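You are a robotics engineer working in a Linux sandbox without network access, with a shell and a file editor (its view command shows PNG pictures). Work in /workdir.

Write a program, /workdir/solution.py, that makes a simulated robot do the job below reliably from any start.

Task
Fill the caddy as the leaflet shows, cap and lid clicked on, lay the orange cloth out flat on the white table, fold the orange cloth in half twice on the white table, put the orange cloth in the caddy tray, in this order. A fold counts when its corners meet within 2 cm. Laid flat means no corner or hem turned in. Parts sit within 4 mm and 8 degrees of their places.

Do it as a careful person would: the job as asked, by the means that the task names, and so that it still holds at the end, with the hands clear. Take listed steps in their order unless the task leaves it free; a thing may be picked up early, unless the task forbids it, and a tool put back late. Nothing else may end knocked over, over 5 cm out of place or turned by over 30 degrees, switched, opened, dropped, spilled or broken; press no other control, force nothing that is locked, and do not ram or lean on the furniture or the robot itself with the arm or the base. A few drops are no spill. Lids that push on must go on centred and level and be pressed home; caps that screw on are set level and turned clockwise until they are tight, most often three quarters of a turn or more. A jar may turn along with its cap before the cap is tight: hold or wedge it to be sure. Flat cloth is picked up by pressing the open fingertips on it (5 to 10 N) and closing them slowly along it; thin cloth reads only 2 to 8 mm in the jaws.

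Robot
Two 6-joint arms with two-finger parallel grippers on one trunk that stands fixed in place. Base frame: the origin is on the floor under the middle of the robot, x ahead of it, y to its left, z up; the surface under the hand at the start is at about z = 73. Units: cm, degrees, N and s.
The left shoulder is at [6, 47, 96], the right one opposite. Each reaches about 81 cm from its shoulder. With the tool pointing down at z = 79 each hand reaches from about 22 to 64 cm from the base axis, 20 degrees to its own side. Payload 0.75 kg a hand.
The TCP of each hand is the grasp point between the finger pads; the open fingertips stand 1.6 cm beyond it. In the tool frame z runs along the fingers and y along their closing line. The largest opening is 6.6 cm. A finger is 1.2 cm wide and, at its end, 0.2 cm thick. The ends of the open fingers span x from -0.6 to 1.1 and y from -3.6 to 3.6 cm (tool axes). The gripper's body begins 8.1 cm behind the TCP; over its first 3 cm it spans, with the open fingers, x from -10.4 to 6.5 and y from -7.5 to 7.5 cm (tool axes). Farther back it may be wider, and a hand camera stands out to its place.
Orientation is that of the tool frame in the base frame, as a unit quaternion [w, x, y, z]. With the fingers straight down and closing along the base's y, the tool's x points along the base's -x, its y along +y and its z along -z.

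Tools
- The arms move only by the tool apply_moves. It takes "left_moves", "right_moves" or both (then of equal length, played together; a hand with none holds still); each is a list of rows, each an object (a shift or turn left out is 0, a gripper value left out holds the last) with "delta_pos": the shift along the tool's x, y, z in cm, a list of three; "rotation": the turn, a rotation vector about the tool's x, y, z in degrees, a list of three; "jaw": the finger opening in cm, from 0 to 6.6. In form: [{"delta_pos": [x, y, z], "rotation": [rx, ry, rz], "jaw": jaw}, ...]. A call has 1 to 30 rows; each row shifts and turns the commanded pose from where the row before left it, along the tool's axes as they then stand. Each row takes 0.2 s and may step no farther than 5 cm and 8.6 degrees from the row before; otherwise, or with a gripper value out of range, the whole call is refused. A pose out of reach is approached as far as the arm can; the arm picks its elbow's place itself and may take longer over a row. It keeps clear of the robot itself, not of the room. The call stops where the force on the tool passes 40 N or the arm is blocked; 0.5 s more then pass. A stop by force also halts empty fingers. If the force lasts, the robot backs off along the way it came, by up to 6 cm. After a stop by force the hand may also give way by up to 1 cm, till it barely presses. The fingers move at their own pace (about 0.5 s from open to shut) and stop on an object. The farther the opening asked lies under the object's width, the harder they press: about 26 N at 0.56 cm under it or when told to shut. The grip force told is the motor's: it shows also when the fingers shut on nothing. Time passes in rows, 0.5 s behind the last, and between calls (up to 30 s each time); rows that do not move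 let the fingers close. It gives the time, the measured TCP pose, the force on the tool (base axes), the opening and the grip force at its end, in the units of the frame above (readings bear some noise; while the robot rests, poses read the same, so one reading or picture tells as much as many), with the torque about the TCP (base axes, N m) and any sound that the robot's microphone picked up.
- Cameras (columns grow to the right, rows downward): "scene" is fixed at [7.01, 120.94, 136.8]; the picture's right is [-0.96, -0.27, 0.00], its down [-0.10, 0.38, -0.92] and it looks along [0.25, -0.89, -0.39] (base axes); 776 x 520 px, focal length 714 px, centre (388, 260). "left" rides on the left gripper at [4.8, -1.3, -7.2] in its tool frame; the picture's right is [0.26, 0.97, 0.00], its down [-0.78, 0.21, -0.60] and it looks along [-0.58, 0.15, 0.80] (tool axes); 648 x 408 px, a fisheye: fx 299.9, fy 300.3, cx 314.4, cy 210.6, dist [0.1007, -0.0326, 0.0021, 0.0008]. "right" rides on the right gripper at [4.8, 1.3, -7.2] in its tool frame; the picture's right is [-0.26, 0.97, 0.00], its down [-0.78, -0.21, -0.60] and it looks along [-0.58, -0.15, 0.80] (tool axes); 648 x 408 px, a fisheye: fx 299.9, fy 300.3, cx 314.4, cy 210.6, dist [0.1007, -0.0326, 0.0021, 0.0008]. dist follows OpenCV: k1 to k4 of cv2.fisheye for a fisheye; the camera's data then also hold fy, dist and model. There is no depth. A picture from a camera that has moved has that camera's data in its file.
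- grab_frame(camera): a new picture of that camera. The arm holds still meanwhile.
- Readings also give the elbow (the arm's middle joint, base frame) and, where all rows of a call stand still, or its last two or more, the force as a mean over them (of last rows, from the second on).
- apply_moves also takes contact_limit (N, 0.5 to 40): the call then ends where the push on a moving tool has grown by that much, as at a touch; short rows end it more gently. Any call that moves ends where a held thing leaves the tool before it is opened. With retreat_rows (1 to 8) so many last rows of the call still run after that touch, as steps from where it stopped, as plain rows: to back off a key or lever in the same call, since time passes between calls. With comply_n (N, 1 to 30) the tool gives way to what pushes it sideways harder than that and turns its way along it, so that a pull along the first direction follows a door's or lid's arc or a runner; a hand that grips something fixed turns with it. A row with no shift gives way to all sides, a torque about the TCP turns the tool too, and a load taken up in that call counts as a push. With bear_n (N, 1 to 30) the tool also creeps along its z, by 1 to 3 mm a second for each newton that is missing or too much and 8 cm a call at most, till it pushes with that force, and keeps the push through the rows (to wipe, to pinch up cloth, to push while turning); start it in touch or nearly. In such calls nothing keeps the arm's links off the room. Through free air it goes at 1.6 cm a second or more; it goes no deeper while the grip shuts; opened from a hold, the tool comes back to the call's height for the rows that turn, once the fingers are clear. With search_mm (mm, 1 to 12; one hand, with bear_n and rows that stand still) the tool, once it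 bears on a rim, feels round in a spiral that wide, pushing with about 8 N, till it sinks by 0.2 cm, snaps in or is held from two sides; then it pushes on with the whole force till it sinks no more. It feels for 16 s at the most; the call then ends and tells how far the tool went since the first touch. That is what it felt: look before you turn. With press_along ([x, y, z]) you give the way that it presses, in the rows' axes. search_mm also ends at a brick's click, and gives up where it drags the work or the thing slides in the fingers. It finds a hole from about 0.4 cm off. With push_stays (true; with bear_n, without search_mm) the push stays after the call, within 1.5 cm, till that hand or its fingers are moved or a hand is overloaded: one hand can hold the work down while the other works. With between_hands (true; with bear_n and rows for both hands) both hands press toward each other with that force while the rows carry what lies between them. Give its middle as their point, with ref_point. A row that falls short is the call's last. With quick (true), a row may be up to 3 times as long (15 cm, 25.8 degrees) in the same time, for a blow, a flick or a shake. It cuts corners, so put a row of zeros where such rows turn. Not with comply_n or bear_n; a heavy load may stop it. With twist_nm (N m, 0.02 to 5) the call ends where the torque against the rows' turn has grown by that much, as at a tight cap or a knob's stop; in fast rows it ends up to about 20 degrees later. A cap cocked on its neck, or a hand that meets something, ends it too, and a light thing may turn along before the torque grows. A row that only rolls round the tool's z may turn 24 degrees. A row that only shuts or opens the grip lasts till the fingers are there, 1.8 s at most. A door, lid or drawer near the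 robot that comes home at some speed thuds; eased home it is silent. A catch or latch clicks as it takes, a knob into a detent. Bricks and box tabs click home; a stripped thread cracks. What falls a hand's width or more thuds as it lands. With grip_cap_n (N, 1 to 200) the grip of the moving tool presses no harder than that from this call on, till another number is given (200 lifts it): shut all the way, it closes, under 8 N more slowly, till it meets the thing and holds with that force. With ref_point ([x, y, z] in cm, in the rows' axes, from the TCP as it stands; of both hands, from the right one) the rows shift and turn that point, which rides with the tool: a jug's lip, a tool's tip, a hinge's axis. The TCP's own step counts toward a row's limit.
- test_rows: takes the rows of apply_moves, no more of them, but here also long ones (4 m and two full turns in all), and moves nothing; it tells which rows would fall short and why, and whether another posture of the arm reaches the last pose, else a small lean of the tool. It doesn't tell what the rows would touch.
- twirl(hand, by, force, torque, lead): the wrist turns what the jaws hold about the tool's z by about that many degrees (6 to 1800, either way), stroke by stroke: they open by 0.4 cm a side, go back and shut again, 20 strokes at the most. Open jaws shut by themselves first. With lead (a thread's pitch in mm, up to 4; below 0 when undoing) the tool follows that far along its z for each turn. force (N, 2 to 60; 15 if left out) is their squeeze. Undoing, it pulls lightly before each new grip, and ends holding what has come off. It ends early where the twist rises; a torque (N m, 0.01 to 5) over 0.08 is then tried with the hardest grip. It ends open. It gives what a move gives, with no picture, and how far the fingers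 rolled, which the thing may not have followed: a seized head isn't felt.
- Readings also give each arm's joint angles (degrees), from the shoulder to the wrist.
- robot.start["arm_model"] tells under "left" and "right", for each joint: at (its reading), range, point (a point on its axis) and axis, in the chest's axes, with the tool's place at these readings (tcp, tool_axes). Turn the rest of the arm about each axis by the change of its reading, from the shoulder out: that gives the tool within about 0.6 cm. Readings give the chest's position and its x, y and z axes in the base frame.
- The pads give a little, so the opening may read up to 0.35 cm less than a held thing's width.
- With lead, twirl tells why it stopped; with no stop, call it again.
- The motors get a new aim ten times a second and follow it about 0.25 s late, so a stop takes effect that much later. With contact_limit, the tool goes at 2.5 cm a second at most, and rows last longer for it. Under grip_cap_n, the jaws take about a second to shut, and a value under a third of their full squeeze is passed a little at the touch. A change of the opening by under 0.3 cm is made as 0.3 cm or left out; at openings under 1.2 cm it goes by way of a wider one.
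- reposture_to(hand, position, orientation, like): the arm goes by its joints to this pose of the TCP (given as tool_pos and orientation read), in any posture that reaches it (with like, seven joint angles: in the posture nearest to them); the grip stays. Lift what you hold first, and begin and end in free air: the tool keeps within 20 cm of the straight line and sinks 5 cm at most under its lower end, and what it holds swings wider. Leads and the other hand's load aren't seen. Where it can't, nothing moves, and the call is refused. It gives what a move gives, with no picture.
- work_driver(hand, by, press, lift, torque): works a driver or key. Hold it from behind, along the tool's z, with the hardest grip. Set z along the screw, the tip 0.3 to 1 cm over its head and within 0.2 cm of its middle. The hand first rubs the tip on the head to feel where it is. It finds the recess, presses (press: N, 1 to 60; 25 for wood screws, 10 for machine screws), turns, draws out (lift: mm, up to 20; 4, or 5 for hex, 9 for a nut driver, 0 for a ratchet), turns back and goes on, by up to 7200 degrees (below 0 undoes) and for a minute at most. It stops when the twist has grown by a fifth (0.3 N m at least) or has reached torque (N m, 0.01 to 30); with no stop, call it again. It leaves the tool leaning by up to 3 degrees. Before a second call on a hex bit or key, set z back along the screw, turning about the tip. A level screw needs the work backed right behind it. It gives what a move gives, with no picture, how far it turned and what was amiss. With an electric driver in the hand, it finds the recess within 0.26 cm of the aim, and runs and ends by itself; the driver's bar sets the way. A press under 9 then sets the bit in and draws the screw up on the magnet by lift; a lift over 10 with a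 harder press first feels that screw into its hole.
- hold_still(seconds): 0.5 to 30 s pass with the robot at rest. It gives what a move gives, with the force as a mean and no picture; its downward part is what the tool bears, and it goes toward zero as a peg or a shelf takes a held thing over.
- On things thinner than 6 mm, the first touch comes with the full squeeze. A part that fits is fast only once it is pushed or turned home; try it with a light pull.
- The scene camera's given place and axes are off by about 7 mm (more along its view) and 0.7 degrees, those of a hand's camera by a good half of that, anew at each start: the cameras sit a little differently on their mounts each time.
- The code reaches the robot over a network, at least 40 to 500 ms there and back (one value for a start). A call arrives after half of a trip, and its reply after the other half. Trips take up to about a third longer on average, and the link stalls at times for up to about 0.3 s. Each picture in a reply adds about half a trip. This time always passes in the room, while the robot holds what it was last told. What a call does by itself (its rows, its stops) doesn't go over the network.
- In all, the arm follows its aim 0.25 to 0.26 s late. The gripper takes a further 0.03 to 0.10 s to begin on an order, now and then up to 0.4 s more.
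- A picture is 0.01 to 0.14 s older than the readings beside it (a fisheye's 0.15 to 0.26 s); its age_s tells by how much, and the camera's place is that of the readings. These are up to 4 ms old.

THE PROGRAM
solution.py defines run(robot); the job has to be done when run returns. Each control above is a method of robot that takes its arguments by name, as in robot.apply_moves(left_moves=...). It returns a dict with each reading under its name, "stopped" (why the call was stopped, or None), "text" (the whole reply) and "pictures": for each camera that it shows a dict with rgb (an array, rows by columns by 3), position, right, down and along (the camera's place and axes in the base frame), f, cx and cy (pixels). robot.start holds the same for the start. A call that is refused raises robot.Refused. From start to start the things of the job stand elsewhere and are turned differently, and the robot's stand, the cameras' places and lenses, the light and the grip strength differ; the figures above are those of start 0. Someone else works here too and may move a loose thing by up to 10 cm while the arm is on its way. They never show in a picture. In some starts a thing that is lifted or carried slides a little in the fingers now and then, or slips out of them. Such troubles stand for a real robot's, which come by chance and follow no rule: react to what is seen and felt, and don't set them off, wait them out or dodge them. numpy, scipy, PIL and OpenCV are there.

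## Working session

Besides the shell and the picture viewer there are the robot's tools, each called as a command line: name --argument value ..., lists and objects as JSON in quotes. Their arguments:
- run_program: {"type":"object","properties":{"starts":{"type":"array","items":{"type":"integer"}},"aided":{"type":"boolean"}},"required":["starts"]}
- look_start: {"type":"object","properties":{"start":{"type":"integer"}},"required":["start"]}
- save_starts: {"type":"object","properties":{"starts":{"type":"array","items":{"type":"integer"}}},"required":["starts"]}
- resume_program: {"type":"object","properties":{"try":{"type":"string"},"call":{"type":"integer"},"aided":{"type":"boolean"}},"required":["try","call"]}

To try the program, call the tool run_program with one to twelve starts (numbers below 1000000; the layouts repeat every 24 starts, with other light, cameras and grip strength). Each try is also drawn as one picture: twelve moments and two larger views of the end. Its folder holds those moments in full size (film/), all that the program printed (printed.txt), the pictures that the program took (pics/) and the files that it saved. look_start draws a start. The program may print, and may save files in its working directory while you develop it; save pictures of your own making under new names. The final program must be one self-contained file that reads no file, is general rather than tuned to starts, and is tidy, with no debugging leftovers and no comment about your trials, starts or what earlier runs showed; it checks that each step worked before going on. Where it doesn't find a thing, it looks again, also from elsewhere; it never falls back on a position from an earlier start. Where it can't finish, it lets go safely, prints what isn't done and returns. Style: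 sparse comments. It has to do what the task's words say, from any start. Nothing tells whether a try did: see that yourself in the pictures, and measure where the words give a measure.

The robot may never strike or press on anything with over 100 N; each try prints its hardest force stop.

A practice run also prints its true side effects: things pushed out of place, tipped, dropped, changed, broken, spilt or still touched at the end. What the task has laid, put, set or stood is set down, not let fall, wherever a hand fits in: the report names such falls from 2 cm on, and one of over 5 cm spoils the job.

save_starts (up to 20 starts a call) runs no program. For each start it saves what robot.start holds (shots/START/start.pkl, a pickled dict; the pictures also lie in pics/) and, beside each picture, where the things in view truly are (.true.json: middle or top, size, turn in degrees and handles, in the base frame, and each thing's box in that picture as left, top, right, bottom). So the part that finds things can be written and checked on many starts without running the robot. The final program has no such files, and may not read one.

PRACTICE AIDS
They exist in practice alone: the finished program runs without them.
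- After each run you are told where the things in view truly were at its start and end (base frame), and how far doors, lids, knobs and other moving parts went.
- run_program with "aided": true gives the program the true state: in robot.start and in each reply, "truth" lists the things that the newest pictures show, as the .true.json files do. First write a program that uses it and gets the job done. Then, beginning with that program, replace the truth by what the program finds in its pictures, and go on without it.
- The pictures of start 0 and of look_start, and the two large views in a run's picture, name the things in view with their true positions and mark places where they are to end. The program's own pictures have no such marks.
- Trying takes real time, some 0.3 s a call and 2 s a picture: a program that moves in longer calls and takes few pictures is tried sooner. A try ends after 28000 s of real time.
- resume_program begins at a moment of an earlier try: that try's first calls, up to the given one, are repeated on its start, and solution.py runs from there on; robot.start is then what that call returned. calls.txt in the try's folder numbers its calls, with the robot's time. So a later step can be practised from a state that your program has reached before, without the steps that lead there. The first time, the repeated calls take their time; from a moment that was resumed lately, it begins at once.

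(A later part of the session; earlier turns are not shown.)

```bash
cd /workdir && cat src/g_cloth.py src/h_fold.py
```

```text
# ---------------------------------------------------------------- laying out and folding

class Pinch:
    def __init__(self, arm, q, opening, cost):
        self.arm, self.q, self.opening, self.cost = arm, q, opening, cost
        self.spot = tip_of(q)[:2]
        self.corner = None


class ClothWork:
    OPENING, FORCE, PACE = 4.0, 7, 0.45

    def __init__(self, cell):
        self.cell, self.left, self.right = cell, cell.left, cell.right
        self.front, self.back, right_end, left_end = cell.free_table()
        self.y = float(np.clip(0, right_end + 20, max(right_end + 20, left_end - 24)))
        self.far = min(self.back - 3, 6 + math.sqrt(68 ** 2 - (35 + abs(self.y)) ** 2))
        self.views, self.held_at, self.middle = [], None, vec(self.front + 26, self.y - 5)

    def survey(self):
        for _ in range(2):
            target = at(np.clip(self.middle, (38, self.y - 4), (50, self.y + 4)), TABLE)
            self.cell.go({arm: [raised(arm.aim, max(0, 80 - arm.aim[2])),
                                arm.viewing(target, 48, -85 * arm.sign, (0, -7 * arm.sign))]
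                          for arm in self.cell.arms}, step=4.8, jaw=6.6, rest=1)
            self.views = [[self.right.look()]]
            sheet = Sheet(*self.views)
            if not sheet.whole:
                self.views.insert(0, [self.left.look()])
                sheet = Sheet(*self.views)
            if sheet.found:
                self.middle = sheet.middle
                if sheet.whole:
                    break
        if not sheet.found:
            raise Trouble('the cloth was not found')
        return sheet

    def plan_pinch(self, arm, sheet, spot, closing, opening, spin=0.0, turns=range(-90, 90, 15), others=(), margin=0.7):
        """The best pinch near a spot with both fingertips on the cloth, or None.

        closing: the heading that the fingers should close along; spin: how far the hand will be turned after.
        """
        balls = np.vstack([self.cell.obstacles(), *[hand_balls(q) for q in others]])
        middles = spot + np.moveaxis(np.mgrid[-7:7.1:0.2, -7:7.1:0.2], 0, -1).reshape(-1, 2)
        best = None
        for off in turns:
            line = toward(closing + off)
            ends = [s * (opening / 2 + 0.1) * line + t * across(line) for s in (-1, 1) for t in (-0.5, 0.5)]
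            inside = np.min([sheet.depth(middles + end) for end in ends], axis=0)
            costs = np.linalg.norm(middles - spot, axis=1) + 5 * np.maximum(margin - inside, 0) + 0.02 * abs(off)
            p = at(middles[costs.argmin()], TABLE)
            for yaw in (arm.yaw_at(p, closing + off + s) for s in (-90, 90)):
                for lean in sorted(range(-36, 37, 3), key=abs):
                    cost = costs.min() + 0.02 * abs(lean) + 0.006 * abs(yaw + spin)
                    if best and cost > best.cost or abs(yaw + spin - arm.azimuth(vec(42, self.y))) > 150:
                        break
                    q = tip_pose(p, yaw, lean * toward(yaw))
                    if arm.spare(q) > 0.8 and min(clearance(raised(q, z), opening, balls) for z in (0, 4)) > 0.8:
                        best = Pinch(arm, q, opening, cost)
                        break
        return best

    def hover(self, pinches):
        ways = {}
        for pinch in pinches:
            over = pinch.arm.eased(raised(pinch.q, 10))
            ways[pinch.arm] = [raised(over, np.clip(pinch.arm.aim[2] - over[2], 0, 7)), over]
        self.cell.go(ways, step=4.8, jaw=6.6, rest=1)

    def settings(self, plan, attempt):
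        return plan.opening + 0.5 * attempt, self.FORCE + 1.5 * attempt, self.PACE

    def pinch(self, plan, spot, margin=0.7):
        """Looks closely from above the planned pinch, then presses and closes. Gives the pinch that holds, or None."""
        arm = plan.arm
        for attempt in range(3):
            sheet = Sheet(*self.views, [arm.look()])
            opening, force, pace = self.settings(plan, attempt)
            corner = sheet.corner_near(spot, 3.0)
            spot = corner.p if corner else spot
            pinch = sheet.found and self.plan_pinch(arm, sheet, spot, plan.q[3] + 90, opening, -plan.q[3], (0, -15, 15),
                                                    margin=margin + 0.2 * attempt)
            if not pinch:
                return None
            q = pinch.q - np.r_[0.2 * toward(arm.azimuth(pinch.q)), 0, 0, 0, 0]
            arm.go(raised(q, 5), raised(q, 0.6), jaw=opening)
            arm.press(force, rest=4, jaws=np.r_[np.linspace(opening, 0, int(opening / pace) + 1)[1:], 0, 0])
            self.note_pinch(pinch, sheet, attempt)
            if 0.08 < arm.gap < 1.4:
                pinch.spot, pinch.corner = arm.tip[:2], spot
                return pinch
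            arm.go(raised(pinch.q, 3), jaw=2.0)
            self.hover([pinch])
        return None

    def note_pinch(self, *a):
        pass

    def release(self, pinches):
        self.cell.play({p.arm: [{'jaw': float(j), 'delta_pos': [0, 0, -0.002]} for j in np.linspace(0.8, p.opening + 0.5, 3)]
                        + p.arm.rows([raised(p.arm.aim, z) for z in (0, 1.5, 3.5, 7)]) for p in pinches})

    def plan_pair(self, sheet, a, b):
        """Pinches at two spots, the left hand's first, and the turn that sets them side by side."""
        a, b = (a, b) if a[1] > b[1] else (b, a)
        spin = wrap(90 - heading(a - b))
        first = self.plan_pinch(self.left, sheet, a, heading(a - b), self.OPENING, spin)
        second = first and self.plan_pinch(self.right, sheet, b, heading(a - b), self.OPENING, spin, others=[first.q])
        if second and norm(first.spot - second.spot) > 8 and max(first.cost, second.cost) < 8:
            return (first, second), (a, b), spin
        return None

    def choices(self, sheet, again):
        """Pairs of spots to lift the cloth by, the likeliest first. again: the edge held last is to be preferred."""
        pairs = []
        for a, b in itertools.permutations(sheet.corners, 2):
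            length, line = norm(b.p - a.p), unit(b.p - a.p)
            edge = sheet.between(a, b)
            stray = np.abs((edge - a.p) @ across(line)).max()
            if self.held_at is not None and 13 < length < SIDE + 2.5 and stray < 2.5 and len(edge) * sheet.STEP < 1.3 * length:
                was_held = max(abs(a.p[0] - self.held_at), abs(b.p[0] - self.held_at)) < 7
                if sheet.area < 0.7 * SIDE ** 2:
                    score = length / SIDE + 0.3 * (a.trueness + b.trueness) - 0.12 * stray - was_held + 0.2 * abs(line[1])
                else:
                    score = (0.25 * min(length - 25.5, 0) + 0.3 * (a.trueness + b.trueness) - 0.1 * stray
                             + 0.2 * abs(line[1]) + 0.3 * was_held * (1 if again else -1) + 2)
                pairs.append((1 + score, a.p, b.p))
            elif length > 12 and a.index < b.index:
                spots = [c.p + np.clip(max(c.runs) - 3, 0, 4) * c.sides[int(np.argmax(c.runs))] for c in (a, b)]
                sharp = sum(np.clip((130 - c.angle) / 40, 0, 1) - 0.3 * min(c.blunt, 2) for c in (a, b))
                pairs.append((length / 40 + 0.2 * sharp + 0.2 * abs(line[1]), *spots))
        return [pair[1:] for pair in sorted(pairs, key=lambda pair: -pair[0])]

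    def side_by_side(self, yaws, x, span, z):
        """Poses of both hands, leaned apart as far as they need to be."""
        for lean in range(0, 40, 4):
            poses = {arm: arm.tip_at(vec(x, self.y + arm.sign * span / 2, TABLE + z), yaw, (0, -arm.sign * lean))
                     for arm, yaw in yaws.items()}
            if clearance(poses[self.left], 0.2, hand_balls(poses[self.right])) > 2.5:
                break
        return poses

    def carry(self, yaws, span, way, **options):
        poses = [self.side_by_side(yaws, x, span, z) for x, z in way]
        return self.cell.go({arm: [p[arm] for p in poses] for arm in yaws}, **options)

    def holding(self):
        return min(self.left.gap, self.right.gap) > 0.08

    WIPE = False

    def spread(self, sheet, plans, spots, spin):
        """Lifts the cloth by two spots, draws it taut and trails it onto the table."""
        self.hover(plans)
        pinches = []
        for plan, spot in zip(plans, spots):
            pinches.append(self.pinch(plan, spot))
            if not pinches[-1]:
                return self.release([p for p in pinches if p] or plans)
        a, b = (p.spot for p in pinches)
        yaws = {p.arm: p.q[3] + spin for p in pinches}
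        span = norm(a - b) - 1.5
        near = self.front + 3
        # A nearly flat cloth is turned over, so that what was tucked under it trails behind and falls open.
        outward = ((sheet.middle - (a + b) / 2) @ across(unit(a - b)) > 2.5) != (sheet.area > 0.7 * SIDE ** 2)
        wipe = self.WIPE and sheet.area > 0.45 * SIDE ** 2
        outward |= wipe
        start, end = (self.front - 1, min(self.far - 1.5, self.front + 31)) if outward else (self.far, near)
        aloft = max(start, self.front + 6)
        high = self.side_by_side(yaws, aloft, span, 30)
        self.cell.go({arm: [raised(arm.aim, 8), (raised(arm.aim, 30) + q) / 2, q] for arm, q in high.items()})
        while span < 37 and self.holding():
            wanted = span + 2.5
            self.carry(yaws, wanted, [(aloft, 30)])
            span = min(wanted, norm(self.left.tip - self.right.tip) + 0.5)
            self.note_stretch(wanted, span)
            if wanted - span > 0.7:
                span -= 1.2
                break
        self.note_hang()
        hang = np.interp(span, (25, 33), (25.5, 19))
        arch = ((0, 1.1), (0.04, 0.92), (0.23, 0.88), (0.44, 0.76), (0.64, 0.59), (0.8, 0.39), (0.92, 0.2), (0.98, 0.06), (1, 0.015))
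        way = [(start + share * (end - start), hang * z) for share, z in arch]
        if wipe and self.holding():
            self.carry(yaws, span, [(self.front - 3.5, 30), (self.front - 3.5, 30), (self.front - 3.5, 17)], step=2.5)
            self.note_hang()
            way = [(self.front + 15, 16)] + way[4:]
        if self.holding() and self.carry(yaws, span, way, step=3) is None:
            self.held_at = end
            self.middle = vec(end - np.sign(end - start) * hang / 2, self.y)
        else:
            self.carry(yaws, span, [(self.front + 17, 2)])
            self.held_at, self.middle = None, vec(self.front + 17, self.y)
        self.release(pinches)

    def note_stretch(self, *a):
        pass

    def note_hang(self, *a):
        pass

    def shake_out(self, sheet):
        """Lifts the cloth by one corner and trails it across the middle of the table."""
        plans = [(self.plan_pinch(arm, sheet, c.p, heading(sum(c.sides)) + 90, self.OPENING), c)
                 for c in sheet.corners for arm in self.cell.arms]
        plans = [(plan, c) for plan, c in plans if plan]
        if not plans:
            raise Trouble('the cloth is out of reach')
        plan, corner = min(plans, key=lambda pc: pc[0].cost + pc[1].angle / 30)
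        arm = plan.arm
        self.hover([plan])
        pinch = self.pinch(plan, corner.p)
        if pinch:
            way = [arm.tip_at(vec(self.front + x, self.y + arm.sign * y, TABLE + z)) for x, y, z in
                   ((19, -8, 38), (19, -6, 31), (17, 8, 17), (15, 16, 4), (14.5, 17, 0.4))]
            self.cell.park(*[other for other in self.cell.arms if other is not arm])
            arm.go(raised(arm.aim, 8), raised(arm.aim, 22), *way)
            self.release([pinch])
            self.middle = vec(self.front + 17, self.y)
        self.held_at = None

    def is_flat(self, sheet):
        corners, stray = sheet.quad()
        if stray > 2.0 or sheet.area < 0.9 * SIDE ** 2:
            return False
        sides = np.linalg.norm(corners - np.roll(corners, 1, 0), axis=1)
        return sides.min() > SIDE - 2.5 and np.linalg.norm(corners[:2] - corners[2:], axis=1).min() > 1.414 * SIDE - 3

    def lay_flat(self):
        areas, again = [], True
        for _ in range(14):
            sheet = self.survey()
            if self.is_flat(sheet):
                return sheet
            areas.append(sheet.area)
            plan = next(filter(None, (self.plan_pair(sheet, a, b) for a, b in self.choices(sheet, again)[:8])), None)
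            stuck = len(areas) > 2 and max(areas[-2:]) < min(areas[-3] + 40, 0.6 * SIDE ** 2)
            if plan and not stuck:
                self.spread(sheet, *plan)
                again = not again or sheet.area < 0.7 * SIDE ** 2
            else:
                self.shake_out(sheet)
                areas = []
        raise Trouble('the cloth would not lie flat')


class Hem:
    """A hand at an edge of the cloth. inward leads into the cloth; along leads from a corner along the edge."""

    def __init__(self, arm, corner, inward, along, inset, yaw, pitch=0):
        self.arm, self.corner, self.inward, self.along, self.inset = arm, corner, inward, along, inset
        self.yaw, self.pitch = arm.yaw_at(corner, yaw), pitch
        self.depth, self.level, self.held = 0.0, 0.0, inward

    def pose(self, p, z, lean, inward=None):
        """Leaned so that the fingers point into the cloth, and pitched as far as the reach asks for."""
        inward = self.inward if inward is None else inward
        yaw = self.yaw + wrap(heading(inward) - heading(self.inward))
        poses = [tip_pose(at(p, TABLE + z), yaw, lean * inward + pitch * toward(yaw)) 
                 for pitch in sorted(range(-4, 40, 2), key=lambda pitch: abs(pitch - self.pitch))]
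        return next((q for q in poses if self.arm.spare(q) > 0.7), max(poses, key=self.arm.spare))


class Folding(ClothWork):
    LEAN, OUTSIDE = 25, 0.7

    @staticmethod
    def edge_of(sheet, p, inward):
        """Where a line through p enters the cloth."""
        steps = np.arange(-4, 4, 0.05)[:, None]
        inside = np.max([sheet.depth(p + steps * inward + t * across(inward)) for t in (-0.6, 0, 0.6)], 0) > 0
        return p + inward * steps[inside.argmax()] if inside.any() and not inside[0] else p

    def shut(self, arm, force):
        for _ in range(3):
            if not arm.press(force, jaws=np.r_[np.linspace(arm.gap, 0, int(arm.gap / self.PACE) + 2)[1:], 0, 0]):
                break

    def over(self, hems, opening):
        ways = {}
        for hem in hems:
            q = hem.pose(hem.corner + hem.inset * hem.along + hem.inward, 6, 2)
            ways[hem.arm] = [hem.arm.eased(raised(q, np.clip(hem.arm.aim[2] - q[2], 0, 10))), q]
        self.cell.go(ways, step=4.8, jaw=opening, rest=1)

    def take_hem(self, hem, opening, least, thickness):
        """One finger pins the cloth while the other, on the table, pushes the hem up between them."""
        arm = hem.arm
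        for roll in (2, 0, 4):
            sheet = Sheet(*self.views, [arm.look()], level=TABLE + thickness)
            seen = sheet.corner_near(hem.corner, 3.5)
            hem.corner = seen.p if seen else hem.corner
            edge = self.edge_of(sheet, hem.corner + hem.inset * hem.along, hem.inward)
            q = hem.pose(edge + (opening / 2 - self.OUTSIDE) * hem.inward, 0.9, roll)
            arm.go(raised(q, 1.5), jaw=opening)
            arm.creep(q, 0.6)
            arm.press(14, rest=4)
            hem.level = arm.tip[2] - TABLE - thickness
            seen = Sheet([arm.look()], level=arm.tip[2]).corner_near(hem.corner, 2.0)
            hem.corner = seen.p if seen else hem.corner
            pinned = arm.tip[:2] + opening / 2 * hem.inward - hem.corner
            hem.depth, inset = pinned @ hem.inward, pinned @ hem.along
            self.shut(arm, 14)
            self.note_hem(hem, roll, inset, seen)
            if least < arm.gap < 0.75:
                hem.inset = inset
                return True
            arm.go(raised(arm.aim, 1.5), jaw=1.5)
            self.over([hem], opening)
        return False

    def note_hem(self, *a):
        pass

    def note_step(self, *a):
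        pass

    def let_go(self, hems):
        """Opens a little and draws the fingers back along themselves."""
        self.cell.go({hem.arm: [hem.arm.aim] for hem in hems}, jaw=1.6, rest=1)
        self.cell.go({hem.arm: [hem.arm.aim - np.r_[back * axes(hem.arm.aim)[:, 2] + at(out * hem.held, 0), 0, 0, 0]
                                for back, out in ((1, 0.8), (3, 1.6), (8, 1.6))] for hem in hems}, step=1.5)

    def land(self, hems, corners, inward):
        """Lowers the held flap so that its corners come onto those below. inward leads from these to the fold."""
        def poses(share, height):
            goals = {}
            for hem, corner in zip(hems, corners):
                flap = SIDE / 2 - hem.depth
                p = corner + hem.inset * hem.along + (hem.depth + share * flap) * inward
                lean = min(self.LEAN * (1 - share ** 2), 4 * (p[0] - 27.5) if inward[0] > 0.5 else 90)
                goals[hem.arm] = hem.pose(p, hem.level + max(height * flap, 1.3), lean * np.sign(inward @ hem.inward))
            return goals

        for share, height in ((0.68, 0.78), (0.38, 0.52)):
            self.cell.go({arm: [q] for arm, q in poses(share, height).items()}, step=2.5, rest=1)
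            for k, hem in enumerate(hems):
                seen = Sheet([hem.arm.look()], level=TABLE + hem.level + 0.2).corner_near(corners[k], 3 + 3 * share)
                corners[k] = seen.p if seen and abs(seen.angle - 90) < 35 else corners[k]
                self.note_step('land %.2f %s seen %s' % (share, hem.arm.side[0], seen and (seen.p.round(1), round(seen.angle))))
        self.cell.creep(poses(0.08, 0.25), 1.2)
        self.note_step('near')
        self.cell.creep(poses(0, 0), 0.6)
        self.note_step('down', [(c + h.inset * h.along + h.depth * inward).round(1) for h, c in zip(hems, corners)])
        for hem in hems:
            hem.held = inward
        self.let_go(hems)
        self.note_step('off')

    def first_fold(self, sheet):
        """Lifts the cloth by its near edge, lays half of it down and lowers the rest onto that."""
        corners = sheet.quad()[0]
        order = corners[np.argsort(corners[:, 0])]
        near = order[:2][np.argsort(-order[:2, 1])]
        line = unit(near[0] - near[1])
        hems = [Hem(arm, corner, -across(line), -arm.sign * line, 1.6, heading(-arm.sign * line), 4)
                for arm, corner in zip(self.cell.arms, near)]
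        self.over(hems, 3.2)
        if not all(self.take_hem(hem, 3.2, 0.05, 0.1) for hem in hems):
            return self.let_go(hems)
        depth = np.mean([hem.depth for hem in hems])
        free, flap, ahead = SIDE - depth, SIDE / 2 - depth, vec(1, 0)
        self.cell.go({hem.arm: [hem.pose(hem.arm.tip[:2] + s * hem.inward, z, lean) for s, z, lean in ((1.5, 5, 15), (4, 15, self.LEAN))]
                      for hem in hems}, step=3)
        self.note_step('lifted')
        for hem in hems:
            hem.yaw += wrap(-heading(hem.inward))
            hem.inward, hem.along = ahead, vec(0, -hem.arm.sign)
        x = max(31.5, self.front + 4.5)
        corners = [vec(x, 7 + 0.6 * (x - 31.5) + hem.arm.sign * (SIDE / 2 - 0.15)) for hem in hems]
        for way in (((4, free + 4), (-1, free + 4)), ((-1, free + 0.5), (0.5, free - 1.5)), ((3.5, free - 3.5), (8, free - 6.5)), ((12.5, flap + 3), (13.5, flap))):
            self.cell.go({hem.arm: [hem.pose(corner + hem.inset * hem.along + s * ahead, z, 15 * (s < 10)) for s, z in way]
                          for hem, corner in zip(hems, corners)}, step=2.5)
            self.note_step('hang')
        self.land(hems, corners, ahead)
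        self.middle = np.mean(corners, 0) + SIDE / 4 * ahead

    @staticmethod
    def box_of(sheet):
        """Near right, near left, far right and far left corner of a folded cloth."""
        corners = cv2.boxPoints(cv2.minAreaRect(np.float32(sheet.outline))).astype(float)
        order = corners[np.argsort(corners[:, 0])]
        return [p for pair in (order[:2], order[2:]) for p in pair[np.argsort(pair[:, 1])]]

    def second_fold(self, sheet):
        """Turns the right end over onto the left one, like a page."""
        source, target, far, _ = self.box_of(sheet)
        way = unit(target - source)
        hem = Hem(self.left, source, way, -across(way), 5.5, heading(way) - 90)
        self.cell.park(self.right)
        self.over([hem], 3.8)
        if not self.take_hem(hem, 3.8, 0.15, 0.2):
            return self.let_go([hem])
        flap, start = SIDE / 2 - hem.depth, self.left.tip[:2]
        for share, height in ((0.15, 0.45), (0.5, 0.85), (0.85, 1.0)):
            self.left.go(hem.pose(start + share * flap * way, 1.5 + height * flap, 0), step=2.5)
            self.note_step('page')
        seen = Sheet([self.left.look()], level=TABLE + hem.level + 0.2).corner_near(target, 5)
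        corners = [seen.p if seen else target]
        self.land([hem], corners, -way)
        self.middle = corners[0] + SIDE / 4 * (hem.along - way)

    def stow(self, sheet):
        """Takes the last fold and trails the cloth over the tray's wall."""
        corner, loose, _, _ = self.box_of(sheet)
        way, arm, caddy = unit(loose - corner), self.right, self.cell.caddy
        hem = Hem(arm, corner, way, -across(way), 6, heading(way) - 90)
        self.cell.park(self.left)
        self.over([hem], 4.2)
        if not self.take_hem(hem, 4.2, 0.2, 0.4):
            return self.let_go([hem])
        inward, x = toward(caddy.yaw + 90), hem.inset - SIDE / 4
        arm.go(hem.pose(arm.tip[:2] - 1.5 * way, 5, 15), step=2)
        self.note_step('stow up')
        hem.pitch = 10
        for y, z in ((14, 9), (5, 9), (0, 8), (hem.depth - 5, 5), (hem.depth - SIDE / 4 - 0.5, 2.2)):
            arm.go(hem.pose(caddy.world([x, y, 0]), hem.level + z, self.LEAN, inward), step=2.5)
            self.note_step('stow')
        self.let_go([hem])
        self.note_step('off')
```

```bash
cd /workdir && cat src/i_fill.py
```

```text
# ---------------------------------------------------------------- filling the caddy

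class Hold:
    """A part in a hand: its base and its axis in the tool frame."""

    def __init__(self, arm, part):
        q = arm.now
        self.arm, self.part, self.pitch = arm, part, norm(q[4:])
        part.foot = part.hidden = 0.0
        self.base, self.axis = (part.base - q[:3]) @ axes(q) * [1, 0, 1], unit(UP @ axes(q) * [1, 0, 1])

    def world(self):
        q = self.arm.now
        return q[:3] + axes(q) @ self.base, axes(q) @ self.axis

    def pose(self, base, yaw, up=UP):
        """The hand's pose that stands the part on a point."""
        R = attitude(yaw, self.pitch * toward(yaw))
        R = Rotation.align_vectors([up], [R @ self.axis])[0].as_matrix() @ R
        return self.arm.as_pose(base - R @ self.base, R)

    def measure(self, view, hidden=0.0):
        """Follows the part if it has shifted in the fingers. hidden: how deep it is in its socket."""
        q, bands = self.arm.now, self.part.shown(hidden)
        best = self.part.fit(view, *self.world(), [0.15, 0.1, 0.15, 0.7, 1, 0.1], axes(q), bands)
        trial, least = best, max(best[2] + 0.1, 0.55)
        for _ in range(3 if best[2] < 0.88 else 0):
            trial = self.part.fit(view, *trial[:2], [0.3, 0.1, 0.5, 1, 5, 0.1], axes(q), bands)
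            if trial[2] > least:
                best, least = trial, trial[2]
        old = self.base, self.axis
        if best[2] > 0.55:
            self.base, self.axis = (best[0] - q[:3]) @ axes(q), best[1] @ axes(q)
        note('     in hand %.2f' % best[2], self.base - old[0], np.degrees(self.axis - old[1]).round(1))
        return best[2] > 0.55

    def kept(self):
        return abs(self.arm.gap - 2 * self.part.radius + 0.1) < 0.5


class Filling:
    def __init__(self, cell):
        self.cell, self.left, self.right = cell, cell.left, cell.right

    def on_table(self, base):
        return 20 < base[0] < self.cell.caddy.origin[0] + 19 and abs(base[1]) < 62

    def seek(self, part, views):
        found = part.find(views, self.on_table)
        part.base = part.base if found is None else found
        return found is not None

    def search(self, part):
        """Looks for a part from above, first where it was last seen."""
        spots = [vec(36, y) for y in (-30, -8, 14, -46)]
        if part.base is not None:
            spots.insert(0, part.base[:2])
        views, part.base = [], None
        for spot in spots:
            arm = self.left if spot[1] > -2 else self.right
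            views.append(self.cell.look_from(arm, arm.viewing(at(spot, TABLE), 36, arm.azimuth(spot))))
            if self.seek(part, views):
                note(self.cell.robot.n, '  found', part.name, part.base)
                return
        raise Trouble('the %s was not found' % part.name)

    def best_yaw(self, arm, pose_for, gap, balls, around=165, least=0.8):
        """The yaw at which the hand has most room to come straight down to a pose, or None."""
        best = (0.2, None)
        azimuth = arm.azimuth(pose_for(0))
        for off in np.linspace(-around, around, 23):
            q = pose_for(azimuth + off)
            spare = min(arm.spare(q), arm.spare(raised(q, 4)))
            if spare > least:
                room = min(clearance(raised(q, z), gap, balls) for z in (0, 2.5, 5, 8))
                best = max(best, (min(room, 2) + 0.1 * min(spare, 3) - 0.002 * abs(off), azimuth + off), key=lambda b: b[0])
        return best[1]

    def placing_yaw(self, arm, part, goal, pose_for, least):
        balls = self.cell.obstacles(part)
        balls = balls[np.linalg.norm(balls[:, :2] - goal[:2], axis=1) > 3.1]
        return self.best_yaw(arm, pose_for, 2 * part.radius + 1.4, balls, 66, least)

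    def plan_grasp(self, arm, part, goal):
        """A grasp from which the part can also be stood on the goal, or None."""
        balls = self.cell.obstacles(part)
        for pitch in range(8, 39, 3):
            def grasp(yaw, base=part.base):
                return tip_pose(base + part.grip * UP, yaw, pitch * toward(yaw))

            if self.placing_yaw(arm, part, goal, lambda yaw: grasp(yaw, goal), 2.0) is not None:
                yaw = self.best_yaw(arm, grasp, part.opening, balls)
                if yaw is not None:
                    return grasp(yaw)
        return None

    def travel(self, arm, q, part=None, **options):
        """Goes to a pose above everything on the way. A held part is carried no higher than need be."""
        high = TABLE + 14.5
        if part:
            balls, path = self.cell.obstacles(part), np.linspace(arm.tip, tip_of(q), 20)
            near = np.linalg.norm(balls[:, None, :2] - path[:, :2], axis=2).min(1) - balls[:, 3] < 6
            high = min(high, (balls[near, 2] + balls[near, 3]).max(initial=TABLE + 4) + 2.5) + part.grip
        return arm.fly(raised(arm.aim, max(0, high - arm.tip[2])), raised(q, max(0, high - tip_of(q)[2])), q, **options)

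    def let_go(self, arm, part):
        arm.go(raised(arm.aim, 0.2), jaw=2 * part.radius + 1.4, rest=2)
        arm.creep(raised(arm.now, part.height - part.grip + 2.5), 1.5, False)

    def pick(self, arm, part, q):
        """Grips a part. Gives the hold, or None if the grasp has to be planned anew."""
        expected, over = part.base, part.height - part.grip + 2.5
        self.cell.park(*[other for other in self.cell.arms if other is not arm])
        self.travel(arm, q + np.r_[-2 * toward(q[3]), over + 1.5, 0, 0, 0], jaw=part.opening)
        if not self.seek(part, [arm.look()]):
            note(self.cell.robot.n, '  NOT SEEN', part.name)
            return self.search(part)
        note(self.cell.robot.n, '  pick', arm.side, part.name, q.round(), 'seen', part.base - expected)
        if norm(part.base - expected) > 2.5:
            return None
        q[:3] += part.base - expected
        arm.go(raised(q, over))
        wait = max(0.3, 1.5 - part.grip)
        for _ in range(2):
            arm.settle(raised(q, wait), 0.3, 2)
            view = arm.look()
            base, _, share = max((part.fit(view, part.base + 0.3 * at(toward(q[3]), 0) * k, UP, [0.5, 0.5, 0.25, 0.1, 0.1, 0.1])
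                                  for k in (0, -1, 1)), key=lambda fit: fit[2])
            note('     close %.2f' % share, base - part.base, 'miss', base + part.grip * UP - arm.tip)
            if share < 0.4:
                arm.go(raised(q, over))
                return None
            q[:3] += base - part.base
            part.base = base
            if norm((tip_of(q) - arm.tip)[:2]) < 0.6 and share > 0.7:
                break
        arm.settle(q, 0.2, 2 if part.grip > 1.5 else 1)
        arm.jaw(0, rest=2)
        hold = Hold(arm, part)
        note('     gap', arm.gap, hold.base, hold.axis)
        if not hold.kept():
            self.let_go(arm, part)
            return None
        arm.creep(raised(arm.now, 3.5), 1.0, False)
        return hold

    def sight_caddy(self, hold, slack):
        view = hold.arm.look()
        hold.measure(view)
        hold.part.hide(view, *hold.world())
        placed, clear = [part for part in self.cell.parts if part.placed], view.clear
        for part in placed:
            part.hide(view, part.base, UP, max(0, Caddy.SOCKETS[part.socket][4] - part.seat))
        seen = self.cell.caddy.seen_in(view, slack, 0.7)
        if hold.part.name == 'cap' and not (seen and seen.share > 0.7):
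            view.clear, caddy = clear, self.cell.caddy
            base, _, share = placed[-1].fit(view, placed[-1].base, UP, [slack / 2, slack / 2, 0.1, 0.1, 0.1, 0.1])
            note('    by spray', share, base - placed[-1].base)
            if share > 0.6:
                seen = Caddy(caddy.origin, caddy.yaw)
                seen.origin, seen.R, seen.share, seen.count = caddy.origin + base - placed[-1].base, caddy.R, share, 0
        if seen:
            self.cell.set_caddy(seen)
            note(self.cell.robot.n, '    caddy %.2f' % seen.share, seen.count, seen.origin, turn_of(seen.R), 'off', self.off(hold),
                 np.degrees(hold.world()[1] @ seen.R)[:2].round(1))
        return seen is not None and seen.share > 0.55

    def off(self, hold):
        """How far a held part is from its seat, in the caddy's axes."""
        return (hold.world()[0] - self.cell.caddy.place_of(hold.part, hold.part.seat)) @ self.cell.caddy.R

    def bring(self, hold):
        """Carries a part to above its place. Gives the yaw of the hand, or None if the part is lost."""
        arm, part, cell = hold.arm, hold.part, self.cell
        for _ in range(3):
            seat = cell.caddy.place_of(part, part.seat)
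            yaw = self.placing_yaw(arm, part, seat, lambda yaw: hold.pose(seat, yaw), 0.5)
            if yaw is None:
                raise Trouble('the place of the %s is out of reach' % part.name)
            note('  bring', part.name, 'yaw', yaw, 'pitch', hold.pitch)
            self.travel(arm, hold.pose(cell.caddy.place_of(part, part.entry + 3.5), yaw), part)
            if not hold.kept():
                return None
            if self.sight_caddy(hold, 1.5):
                return yaw
            note('  CADDY NOT SEEN')
            cell.find_caddy(arm, hold)
        raise Trouble('the caddy could not be made out')

    def insert(self, hold):
        """Lowers a part into its place and presses it home. Tells whether it got there."""
        arm, part, cell = hold.arm, hold.part, self.cell
        depth, clicks = part.entry - part.seat, part.name != part.socket
        sunk = max(depth - 1.3, 0.1)

        def above(height):
            return hold.pose(cell.caddy.place_of(part, part.seat + height), yaw, cell.caddy.R[:, 2])

        def inside():
            return self.off(hold)[2] < sunk + 0.45 and norm(self.off(hold)[:2]) < 0.9 and hold.kept()

        def state(label):
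            note(cell.robot.n, '    ', label, self.off(hold), np.degrees(hold.world()[1])[:2].round(1), arm.gap, arm.force.round(),
                 [l[-20:] for l in cell.heard.split('\n') if l.startswith('heard') or 'first touch' in l])

        yaw = None
        for attempt in range(6):
            yaw = self.bring(hold) if yaw is None else yaw
            if yaw is None:
                return False
            arm.settle(above(depth + 1.0), 0.3, 2)
            if not hold.kept():
                return False
            if not self.sight_caddy(hold, 0.4):
                yaw = None
                continue
            if norm(self.off(hold)[:2]) > 0.5:
                arm.settle(above(depth + 1.0), 0.2, 2)
                self.sight_caddy(hold, 0.4)
            arm.settle(above(depth + 0.4), 0.1)
            state('poised')
            cell.clicked = False
            arm.creep(above(sunk), 0.3, False)
            state('lowered')
            if not inside() and not cell.clicked:
                if not arm.press(9, rest=4, search_mm=3 + attempt // 2):
                    arm.unload()
                state('searched')
            if inside() and not clicks and self.off(hold)[2] > 0.6:
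                arm.creep(raised(arm.now, 0.1 - self.off(hold)[2]), 0.5, False)
                state('seated')
            elif inside() and clicks and not cell.clicked:
                arm.creep(raised(arm.now, -0.9 - self.off(hold)[2]), 0.3, False)
                state('pushed')
                arm.unload()
            if inside() and not cell.clicked:
                hold.measure(arm.look(), 0 if clicks else depth - self.off(hold)[2])
                state('checked')
            if cell.clicked or self.off(hold)[2] < 1.2 and inside():
                self.let_go(arm, part)
                return (not clicks or cell.clicked or self.press_home(part, above(0))) and self.seated(part)
            arm.creep(raised(arm.now, depth + 1.3 - self.off(hold)[2]), 0.8, False)
        raise Trouble('the %s would not go into its place' % part.name)

    def seated(self, part):
        """Whether the hand's camera shows a part upright in its place."""
        seat = self.cell.caddy.place_of(part, part.seat)
        hidden = part.entry - part.seat if part.name == part.socket else 0
        base, axis, share = part.fit(self.right.look(), seat, UP, [0.4, 0.4, 0.3, 1.5, 1.5, 0.1], bands=part.shown(hidden))
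        note(self.cell.robot.n, '    SEATED %.2f' % share, base - seat, np.degrees(axis[:2]))
        return share > 0.5 and norm(base - seat) < 1.2

    def press_home(self, part, q):
        """Presses on top of a lid or cap with both fingertips. Tells whether it clicked."""
        arm = self.right
        top = tip_pose(self.cell.caddy.place_of(part, part.seat + part.height), q[3], q[4:])
        arm.go(raised(top, 2.5), jaw=1.2 * part.radius, rest=1)
        arm.settle(raised(top, 1.1), 0.2)
        arm.creep(raised(top, -0.5), 0.4, False)
        if not self.cell.clicked:
            arm.press(28, rest=5)
        note(self.cell.robot.n, '    pressed home', self.cell.clicked, arm.tip - tip_of(top))
        arm.unload()
        arm.creep(raised(arm.now, 3), 1.5, False)
        return self.cell.clicked

    def relay(self, part):
        """The left hand brings a part within the right hand's reach."""
        balls, arm = self.cell.obstacles(part), self.left
        spots = [vec(x, y, TABLE) for x in range(30, 42, 2) for y in range(-10, 2, 2)]
        spot = max(spots, key=lambda p: min(7, (np.linalg.norm(balls[:, :2] - p[:2], axis=1) - balls[:, 3]).min())
                   - 0.05 * norm(p - vec(32, -5, TABLE)))
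        q = self.plan_grasp(arm, part, spot)
        note('  relay', part.name, spot, q)
        if q is None:
            raise Trouble('the %s is out of reach' % part.name)
        hold = self.pick(arm, part, q)
        if not hold:
            return
        yaw = self.best_yaw(arm, lambda yaw: hold.pose(spot, yaw), part.opening, balls)
        self.travel(arm, hold.pose(spot + 3 * UP, yaw), part)
        if hold.kept():
            hold.measure(arm.look())
            arm.settle(hold.pose(spot + 0.7 * UP, yaw), 1, 1)
            arm.creep(hold.pose(spot - 0.4 * UP, yaw), 0.4, False)
            note('  relayed', hold.world())
            self.let_go(arm, part)
        part.base = at(hold.world()[0], TABLE)

    def put(self, part):
        for _ in range(7):
            q = self.plan_grasp(self.right, part, self.cell.caddy.place_of(part, part.seat))
            if q is None:
                self.relay(part)
                continue
            hold = self.pick(self.right, part, q)
            if hold and self.insert(hold):
                part.base, part.placed = self.cell.caddy.place_of(part, part.seat), True
                return
            if hold:
                note(self.cell.robot.n, '  LOST', part.name, self.right.tip)
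                part.base = at(self.right.tip, TABLE)
                self.search(part)
        raise Trouble('the %s could not be taken' % part.name)

    def fill(self):
        for part in self.cell.parts:
            self.seek(part, self.cell.views)
        for part in self.cell.parts:
            if part.base is None:
                self.search(part)
        for part in self.cell.parts:
            self.put(part)
```

```bash
cd /workdir && cat exp/common.py exp/clothlog.py exp/f8.py exp/p2.py; cat tmp/mr.py tmp/ed.py tmp/tr.py; ls runs
```

```text
import pickle, time, os


class Logged:
    def __init__(self, robot):
        self._r = robot; self.start = robot.start; self.Refused = robot.Refused
        self._f = open('log.pkl', 'wb'); self.n = 0; self.t0 = time.time(); self.last = robot.start; self.truth = {}
        self._dump('start', {}, robot.start)
    def _dump(self, name, kw, r):
        r = dict(r)
        for t in r.get('truth') or []: self.truth[t['name']] = t
        if r.get('pictures'):
            r['pictures'] = {c: dict(p, rgb=None) for c, p in r['pictures'].items()}
        pickle.dump((self.n, name, kw, r, time.time() - self.t0), self._f); self._f.flush()
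    def __getattr__(self, name):
        fn = getattr(self._r, name)
        def call(**kw):
            r = fn(**kw); self.n += 1; self.last = r
            self._dump(name, kw, r)
            if r.get('stopped') or 'out of reach' in r['text']: note(self.n, 'STOP', (r.get('stopped') or '')[:90] or [l for l in r['text'].split(chr(10)) if 'out of reach' in l][0][:120])
            return r
        return call

np.set_printoptions(precision=2, suppress=True, linewidth=170)
START = int(os.getcwd().split('start')[-1]) if 'start' in os.getcwd() else -1
_notes = open('notes.txt', 'w')
def note(*a):
    print(*[round(float(x), 2) if isinstance(x, (float, np.floating)) else x for x in a], file=_notes, flush=True)


def cloth(robot):
    t = robot.truth['orange cloth']
    return np.array(t['own_corners']), t


def spread_of(robot):
    C = cloth(robot)[0]; return np.array(sorted(norm(C[i] - C[j]) for i in range(4) for j in range(i))).round(1)


def dump_state(c, **more):
    st = dict(arms={a.side: {k: v for k, v in vars(a).items() if k not in ('rig', 'mount')} for a in c.arms},
              mounts={a.side: vars(a.mount) for a in c.arms}, caddy=vars(c.caddy), truth=c.robot.truth, n=c.robot.n,
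              parts=[(p.base, p.placed, p.foot, p.hidden) for p in c.parts],
              cell={k: v for k, v in vars(c).items() if k not in ('robot', 'left', 'right', 'arms', 'caddy', 'parts', 'views')}, **more)
    pickle.dump(st, open('state%03d.pkl' % c.robot.n, 'wb'))


def restore(robot, path):
    st = pickle.load(open(path, 'rb'))
    c = object.__new__(Cell); c.robot = robot; vars(c).update(st['cell']); c.views = []
    for side in ('left', 'right'):
        a = object.__new__(Arm); vars(a).update(st['arms'][side]); a.rig = c
        a.mount = object.__new__(Mount); vars(a.mount).update(st['mounts'][side])
        setattr(c, side, a)
    c.arms = (c.left, c.right); c.caddy = Caddy(); vars(c.caddy).update(st['caddy']); c.parts = make_parts()
    for p, s in zip(c.parts, st['parts']): p.base, p.placed, p.foot, p.hidden = s
    for k, t in st['truth'].items(): robot.truth.setdefault(k, t)
    robot.n = st['n']
    return c, st


def rough_room(c):
    o = c.caddy.origin.copy(); front = o[0] - 20.8
    c.fixtures = np.array([(front + 38 + 0.49 * h + 1, y, 73 + h, 1) for y in np.arange(o[1] - 10, o[1] + 44, 2) for h in np.arange(0, 27, 2)] + [(front + 25.4, o[1] + 74, 73, 11)])
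    c.room = (front, front + 37.5, o[1] + 9.5, o[1] + 62)
Cell.free_table = lambda self: self.room


def clear_parts(c):
    o = c.caddy.origin; last = None
    for n in ['screen spray', 'putty tin', 'spray cap', 'putty lid']:
        t = c.robot.truth.get(n)
        if t is None or t['centre'][1] < o[1] + 7: continue
        p = vec(*t['centre']); z = 77 if n == 'screen spray' else 73.2
        arm = c.right if p[1] < 0 else c.left
        if last not in (None, arm): c.park(last)
        last = arm
        q = arm.tip_at(at(p, z)); arm.go(raised(q, 14), raised(q, 3), q, jaw=6.6, step=4.8); arm.jaw(0, rest=1)
        g = arm.tip_at(vec(o[0] - 24.5, p[1], z + 14), None)
        arm.go(raised(q, 12), g, step=4.8); arm.jaw(6.6)

def plan_pic(v, x=(20, 66), y=(-32, 36), cell=0.16):
    g = np.stack(np.meshgrid(np.arange(x[1], x[0], -cell), np.arange(y[1], y[0], -cell), indexing='ij'), -1)
    px = v.pixels(np.dstack([g, np.full(g.shape[:2], 73.2)]))
    im = sample(v.rgb / v.white * 215, px); ok = v.sees(px)
    return np.clip(im, 0, 255)[:, :, ::-1], ok, lambda p: tuple(int(round(a)) for a in ((y[1] - p[1]) / cell, (x[1] - p[0]) / cell))


class Watched(Folding):
    k = 0; im = None; used = None
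    def save(self):
        if self.im is not None: cv2.imwrite('s%02d.png' % self.k, self.im)
    def dump(self):
        dump_state(self.cell, work=dict(held_at=self.held_at, middle=self.middle))
    def survey(self):
        S = super().survey(); robot = self.cell.robot
        a, oa, f = plan_pic(self.views[-1][0], y=(self.y - 25, self.y + 25))
        self.im = np.ascontiguousarray(a.astype(np.uint8)); self.f = f; self.k += 1
        txt = ''
        if 'orange cloth' in robot.truth:
            C, t = cloth(robot); txt = '%.2f' % t['lies_open']
            for i, p in enumerate(C): cv2.circle(self.im, f(p), 3, [(255, 0, 0), (255, 255, 0), (255, 0, 255), (255, 255, 255)][i], -1 if p[2] < 73.22 else 1)
            note(robot.n, 'SURVEY', self.k, 'area', S.area / 729, 'open', txt, C.round(1).ravel(), 'flat', self.is_flat(S), 'stray', S.quad()[1])
        else: note(robot.n, 'SURVEY', self.k, 'area', S.area / 729)
        for c in S.corners: cv2.circle(self.im, f(c.p), 1, (0, 200, 0), -1)
        cv2.putText(self.im, '%d/%d a%.2f %s' % (START, self.k, S.area / 729, txt), (4, 14), 0, .5, (0, 0, 255), 1)
        self.save(); self.dump()
        return S
    def note_pinch(self, p, sheet, attempt):
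        arm = p.arm; line = toward(p.q[3] + 90) * p.opening / 2; t = arm.tip[:2]
        m = min(sheet.depth(t + line), sheet.depth(t - line))
        note(self.cell.robot.n, ' pinch', arm.side[0], attempt, p.spot.round(1), 'off', (arm.tip - at(p.spot, 73)).round(1), 'yaw', round(p.q[3]), 'lean', round(norm(p.q[4:])), 'op', p.opening, 'margin', float(m), 'GAP', arm.gap, self.used)
        col = (0, 0, 0) if arm.gap > 0.08 else (0, 0, 255)
        cv2.line(self.im, self.f(t + line), self.f(t - line), col, 1); cv2.putText(self.im, '%.2f' % arm.gap, self.f(t + (1.5, 2)), 0, .35, col, 1); self.save()
    def note_stretch(self, wanted, span):
        note('   stretch', wanted, span, self.left.gap, self.right.gap)
    def note_hang(self):
        self.right.look()
        if 'orange cloth' in self.cell.robot.truth: note(self.cell.robot.n, '   hang', self.right.tip.round(1), cloth(self.cell.robot)[0].ravel())
    def note_hem(self, hem, roll, inset, seen):
        a = hem.arm
        note(self.cell.robot.n, ' HEM', a.side[0], 'roll', roll, 'tilt', a.now[4:].round(), 'corner', hem.corner.round(1), bool(seen), 'depth', hem.depth, 'inset', inset, 'level', hem.level, 'GAP', a.gap)
        if self.PICS: a.look()
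    PICS = False
    def note_step(self, label, *a):
        c = self.cell
        if 'orange cloth' in c.robot.truth:
            note(c.robot.n, '  ', label, *a, *['%s %s %.2f' % (x.side[0].upper(), x.tip.round(1), x.gap) for x in c.arms if x.gap < 2], '|', ' '.join(str(p) for p in cloth(c.robot)[0]))
        if self.PICS and not label.startswith('land'):
            for x in c.arms:
                if x.gap < 2: x.look()
    def shake_out(self, sheet):
        note('  SHAKE'); super().shake_out(sheet)


def run(robot):
    robot = Logged(robot)
    try:
        r = robot.hold_still(seconds=0.5)
        st = pickle.load(open('/workdir/shots/%d/start.pkl' % START, 'rb'))
        robot.start = dict(st, **{k: v for k, v in r.items() if k != 'pictures'})
        robot.start['pictures'] = {s: robot.grab_frame(camera=s)['pictures'][s] for s in ('left', 'right')}
        c = Cell(robot); c.park(*c.arms)
        c.calibrate(); rough_room(c)
        note('caddy', c.caddy.origin, c.fit_note[0])
        w = Watched(c); w.PICS = True; w.middle = vec(47, 0)
        w.first_fold(w.survey()); note('SPREAD', spread_of(robot))
        w.second_fold(w.survey()); note('SPREAD', spread_of(robot))
        w.stow(w.survey()); note('SPREAD', spread_of(robot))
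        c.right.go(c.right.viewing(c.caddy.origin, 30, 0)); c.right.look(); note('tray', c.caddy.origin)
    except Exception:
        import traceback; note(traceback.format_exc())

def run(robot):
    robot = Logged(robot)
    try:
        c = Cell(robot)
        Arm.note_settle = lambda self, miss, wanted: note('        creep', miss, 'wanted', wanted.round(1), 'sag', self.sag.round(1))
        c.calibrate()
        sh, x = c.fit_note
        note('caddy', c.caddy.origin[:2], c.caddy.yaw, sh, x[3:15].round(1), np.abs(x[15:]).max())
        Filling(c).fill()
        c.park(c.right)
        note('DONE', robot.last['time'])
    except Exception:
        import traceback; note(traceback.format_exc())
import sys; sys.path.insert(0,'/workdir/tmp')
from dev import *
# usage: mr.py cols scale crop|- run:n,lo-hi  (pictures by logged call number)
cols,sc,crop=int(sys.argv[1]),float(sys.argv[2]),sys.argv[3]; ims=[]
for a in sys.argv[4:]:
    run,ns=a.split(':'); d='runs/'+run
    G=[e for e in log(d) if e[1]=='grab_frame']
    files=sorted([f for f in glob.glob(d+'/pics/*.png') if not os.path.basename(f).startswith('000')],key=lambda f:int(os.path.basename(f).split('_')[0]))
    files=files[len(files)-len(G):]; calls=[e[0] for e in G]
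    for n in ns.split(','):
        if '-' in n: lo,hi=map(int,n.split('-')); ks=[k for k,c in enumerate(calls) if lo<=c<=hi]
        else: ks=[int(np.argmin([abs(c-int(n)) for c in calls]))]
        for k in ks:
            im=cv2.imread(files[k])
            if 'scene' in files[k]: im=cv2.resize(im[100:406,150:636],(648,408))
            if crop!='-':
                x0,y0,x1,y1=map(int,crop.split(',')); im=im[y0:y1,x0:x1]
            im=np.ascontiguousarray(np.clip((im/255.)**0.85*262,0,255).astype(np.uint8)); cv2.putText(im,run.split('start')[-1]+':'+str(calls[k])+files[k].split('_')[-1][0],(5,20),0,.7,(0,160,0),2); ims.append(im)
mont(ims,'tmp/m.png',cols,sc)
def sub(path, old, new):
    s=open(path).read(); assert s.count(old)==1,(path,old,s.count(old)); open(path,'w').write(s.replace(old,new))
import sys,pickle,numpy as np
# usage: tr.py run lo hi [side]
f=open('runs/'+sys.argv[1]+'/log.pkl','rb'); lo,hi=map(int,sys.argv[2:4]); side=sys.argv[4] if len(sys.argv)>4 else 'right'
while True:
    try: n,name,kw,r,t=pickle.load(f)
    except EOFError: break
    if lo<=n<=hi:
        T={t['name']:t for t in r.get('truth') or []}
        g=lambda k:np.round(T[k].get('centre') or T[k].get('top'),1).tolist() if k in T else ''
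        print(n,name[:5],{k[:6]:(len(v) if 'moves' in k else v) for k,v in kw.items() if k!='press_along'},r.get(side+'_tool_pos'),r.get(side+'_finger_gap'),r.get(side+'_force'),[l[:260] for l in r['text'].split('\n') if l.startswith(('heard','stopped')) or 'reach' in l],*[g(k) for k in sys.argv[5:]])
003_start0
004_start0
004_start1
004_start12
005_start2
005_start3
005_start4
005_start5
006_start0
006_start4
007_start0
007_start16
007_start19
007_start3
007_start7
007_start9
008_start0
008_start1
008_start17
008_start9
009_start0
009_start1
009_start10
009_start14
009_start2
009_start3
009_start4
009_start8
009_start9
010_start0
010_start1
010_start10
010_start14
010_start2
010_start3
010_start5
010_start6
010_start7
010_start9
011_start3
012_start7
013_start3
014_start3
015_start3
016_start3
017_start3
018_start3
019_start3
020_start3
021_start3
022_start3
023_start3
024_start3
025_start0
025_start1
025_start12
025_start13
025_start16
025_start19
025_start2
025_start21
025_start22
025_start4
025_start5
025_start7
026_start0
026_start1
026_start21
027_start0
027_start1
028_start0
028_start1
028_start2
029_start0
029_start12
029_start13
029_start16
029_start17
029_start2
029_start5
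029_start7
030_start10
030_start13
030_start17
030_start21
030_start3
030_start36
030_start4
030_start6
030_start8
030_start9
031_start3
032_start7
```

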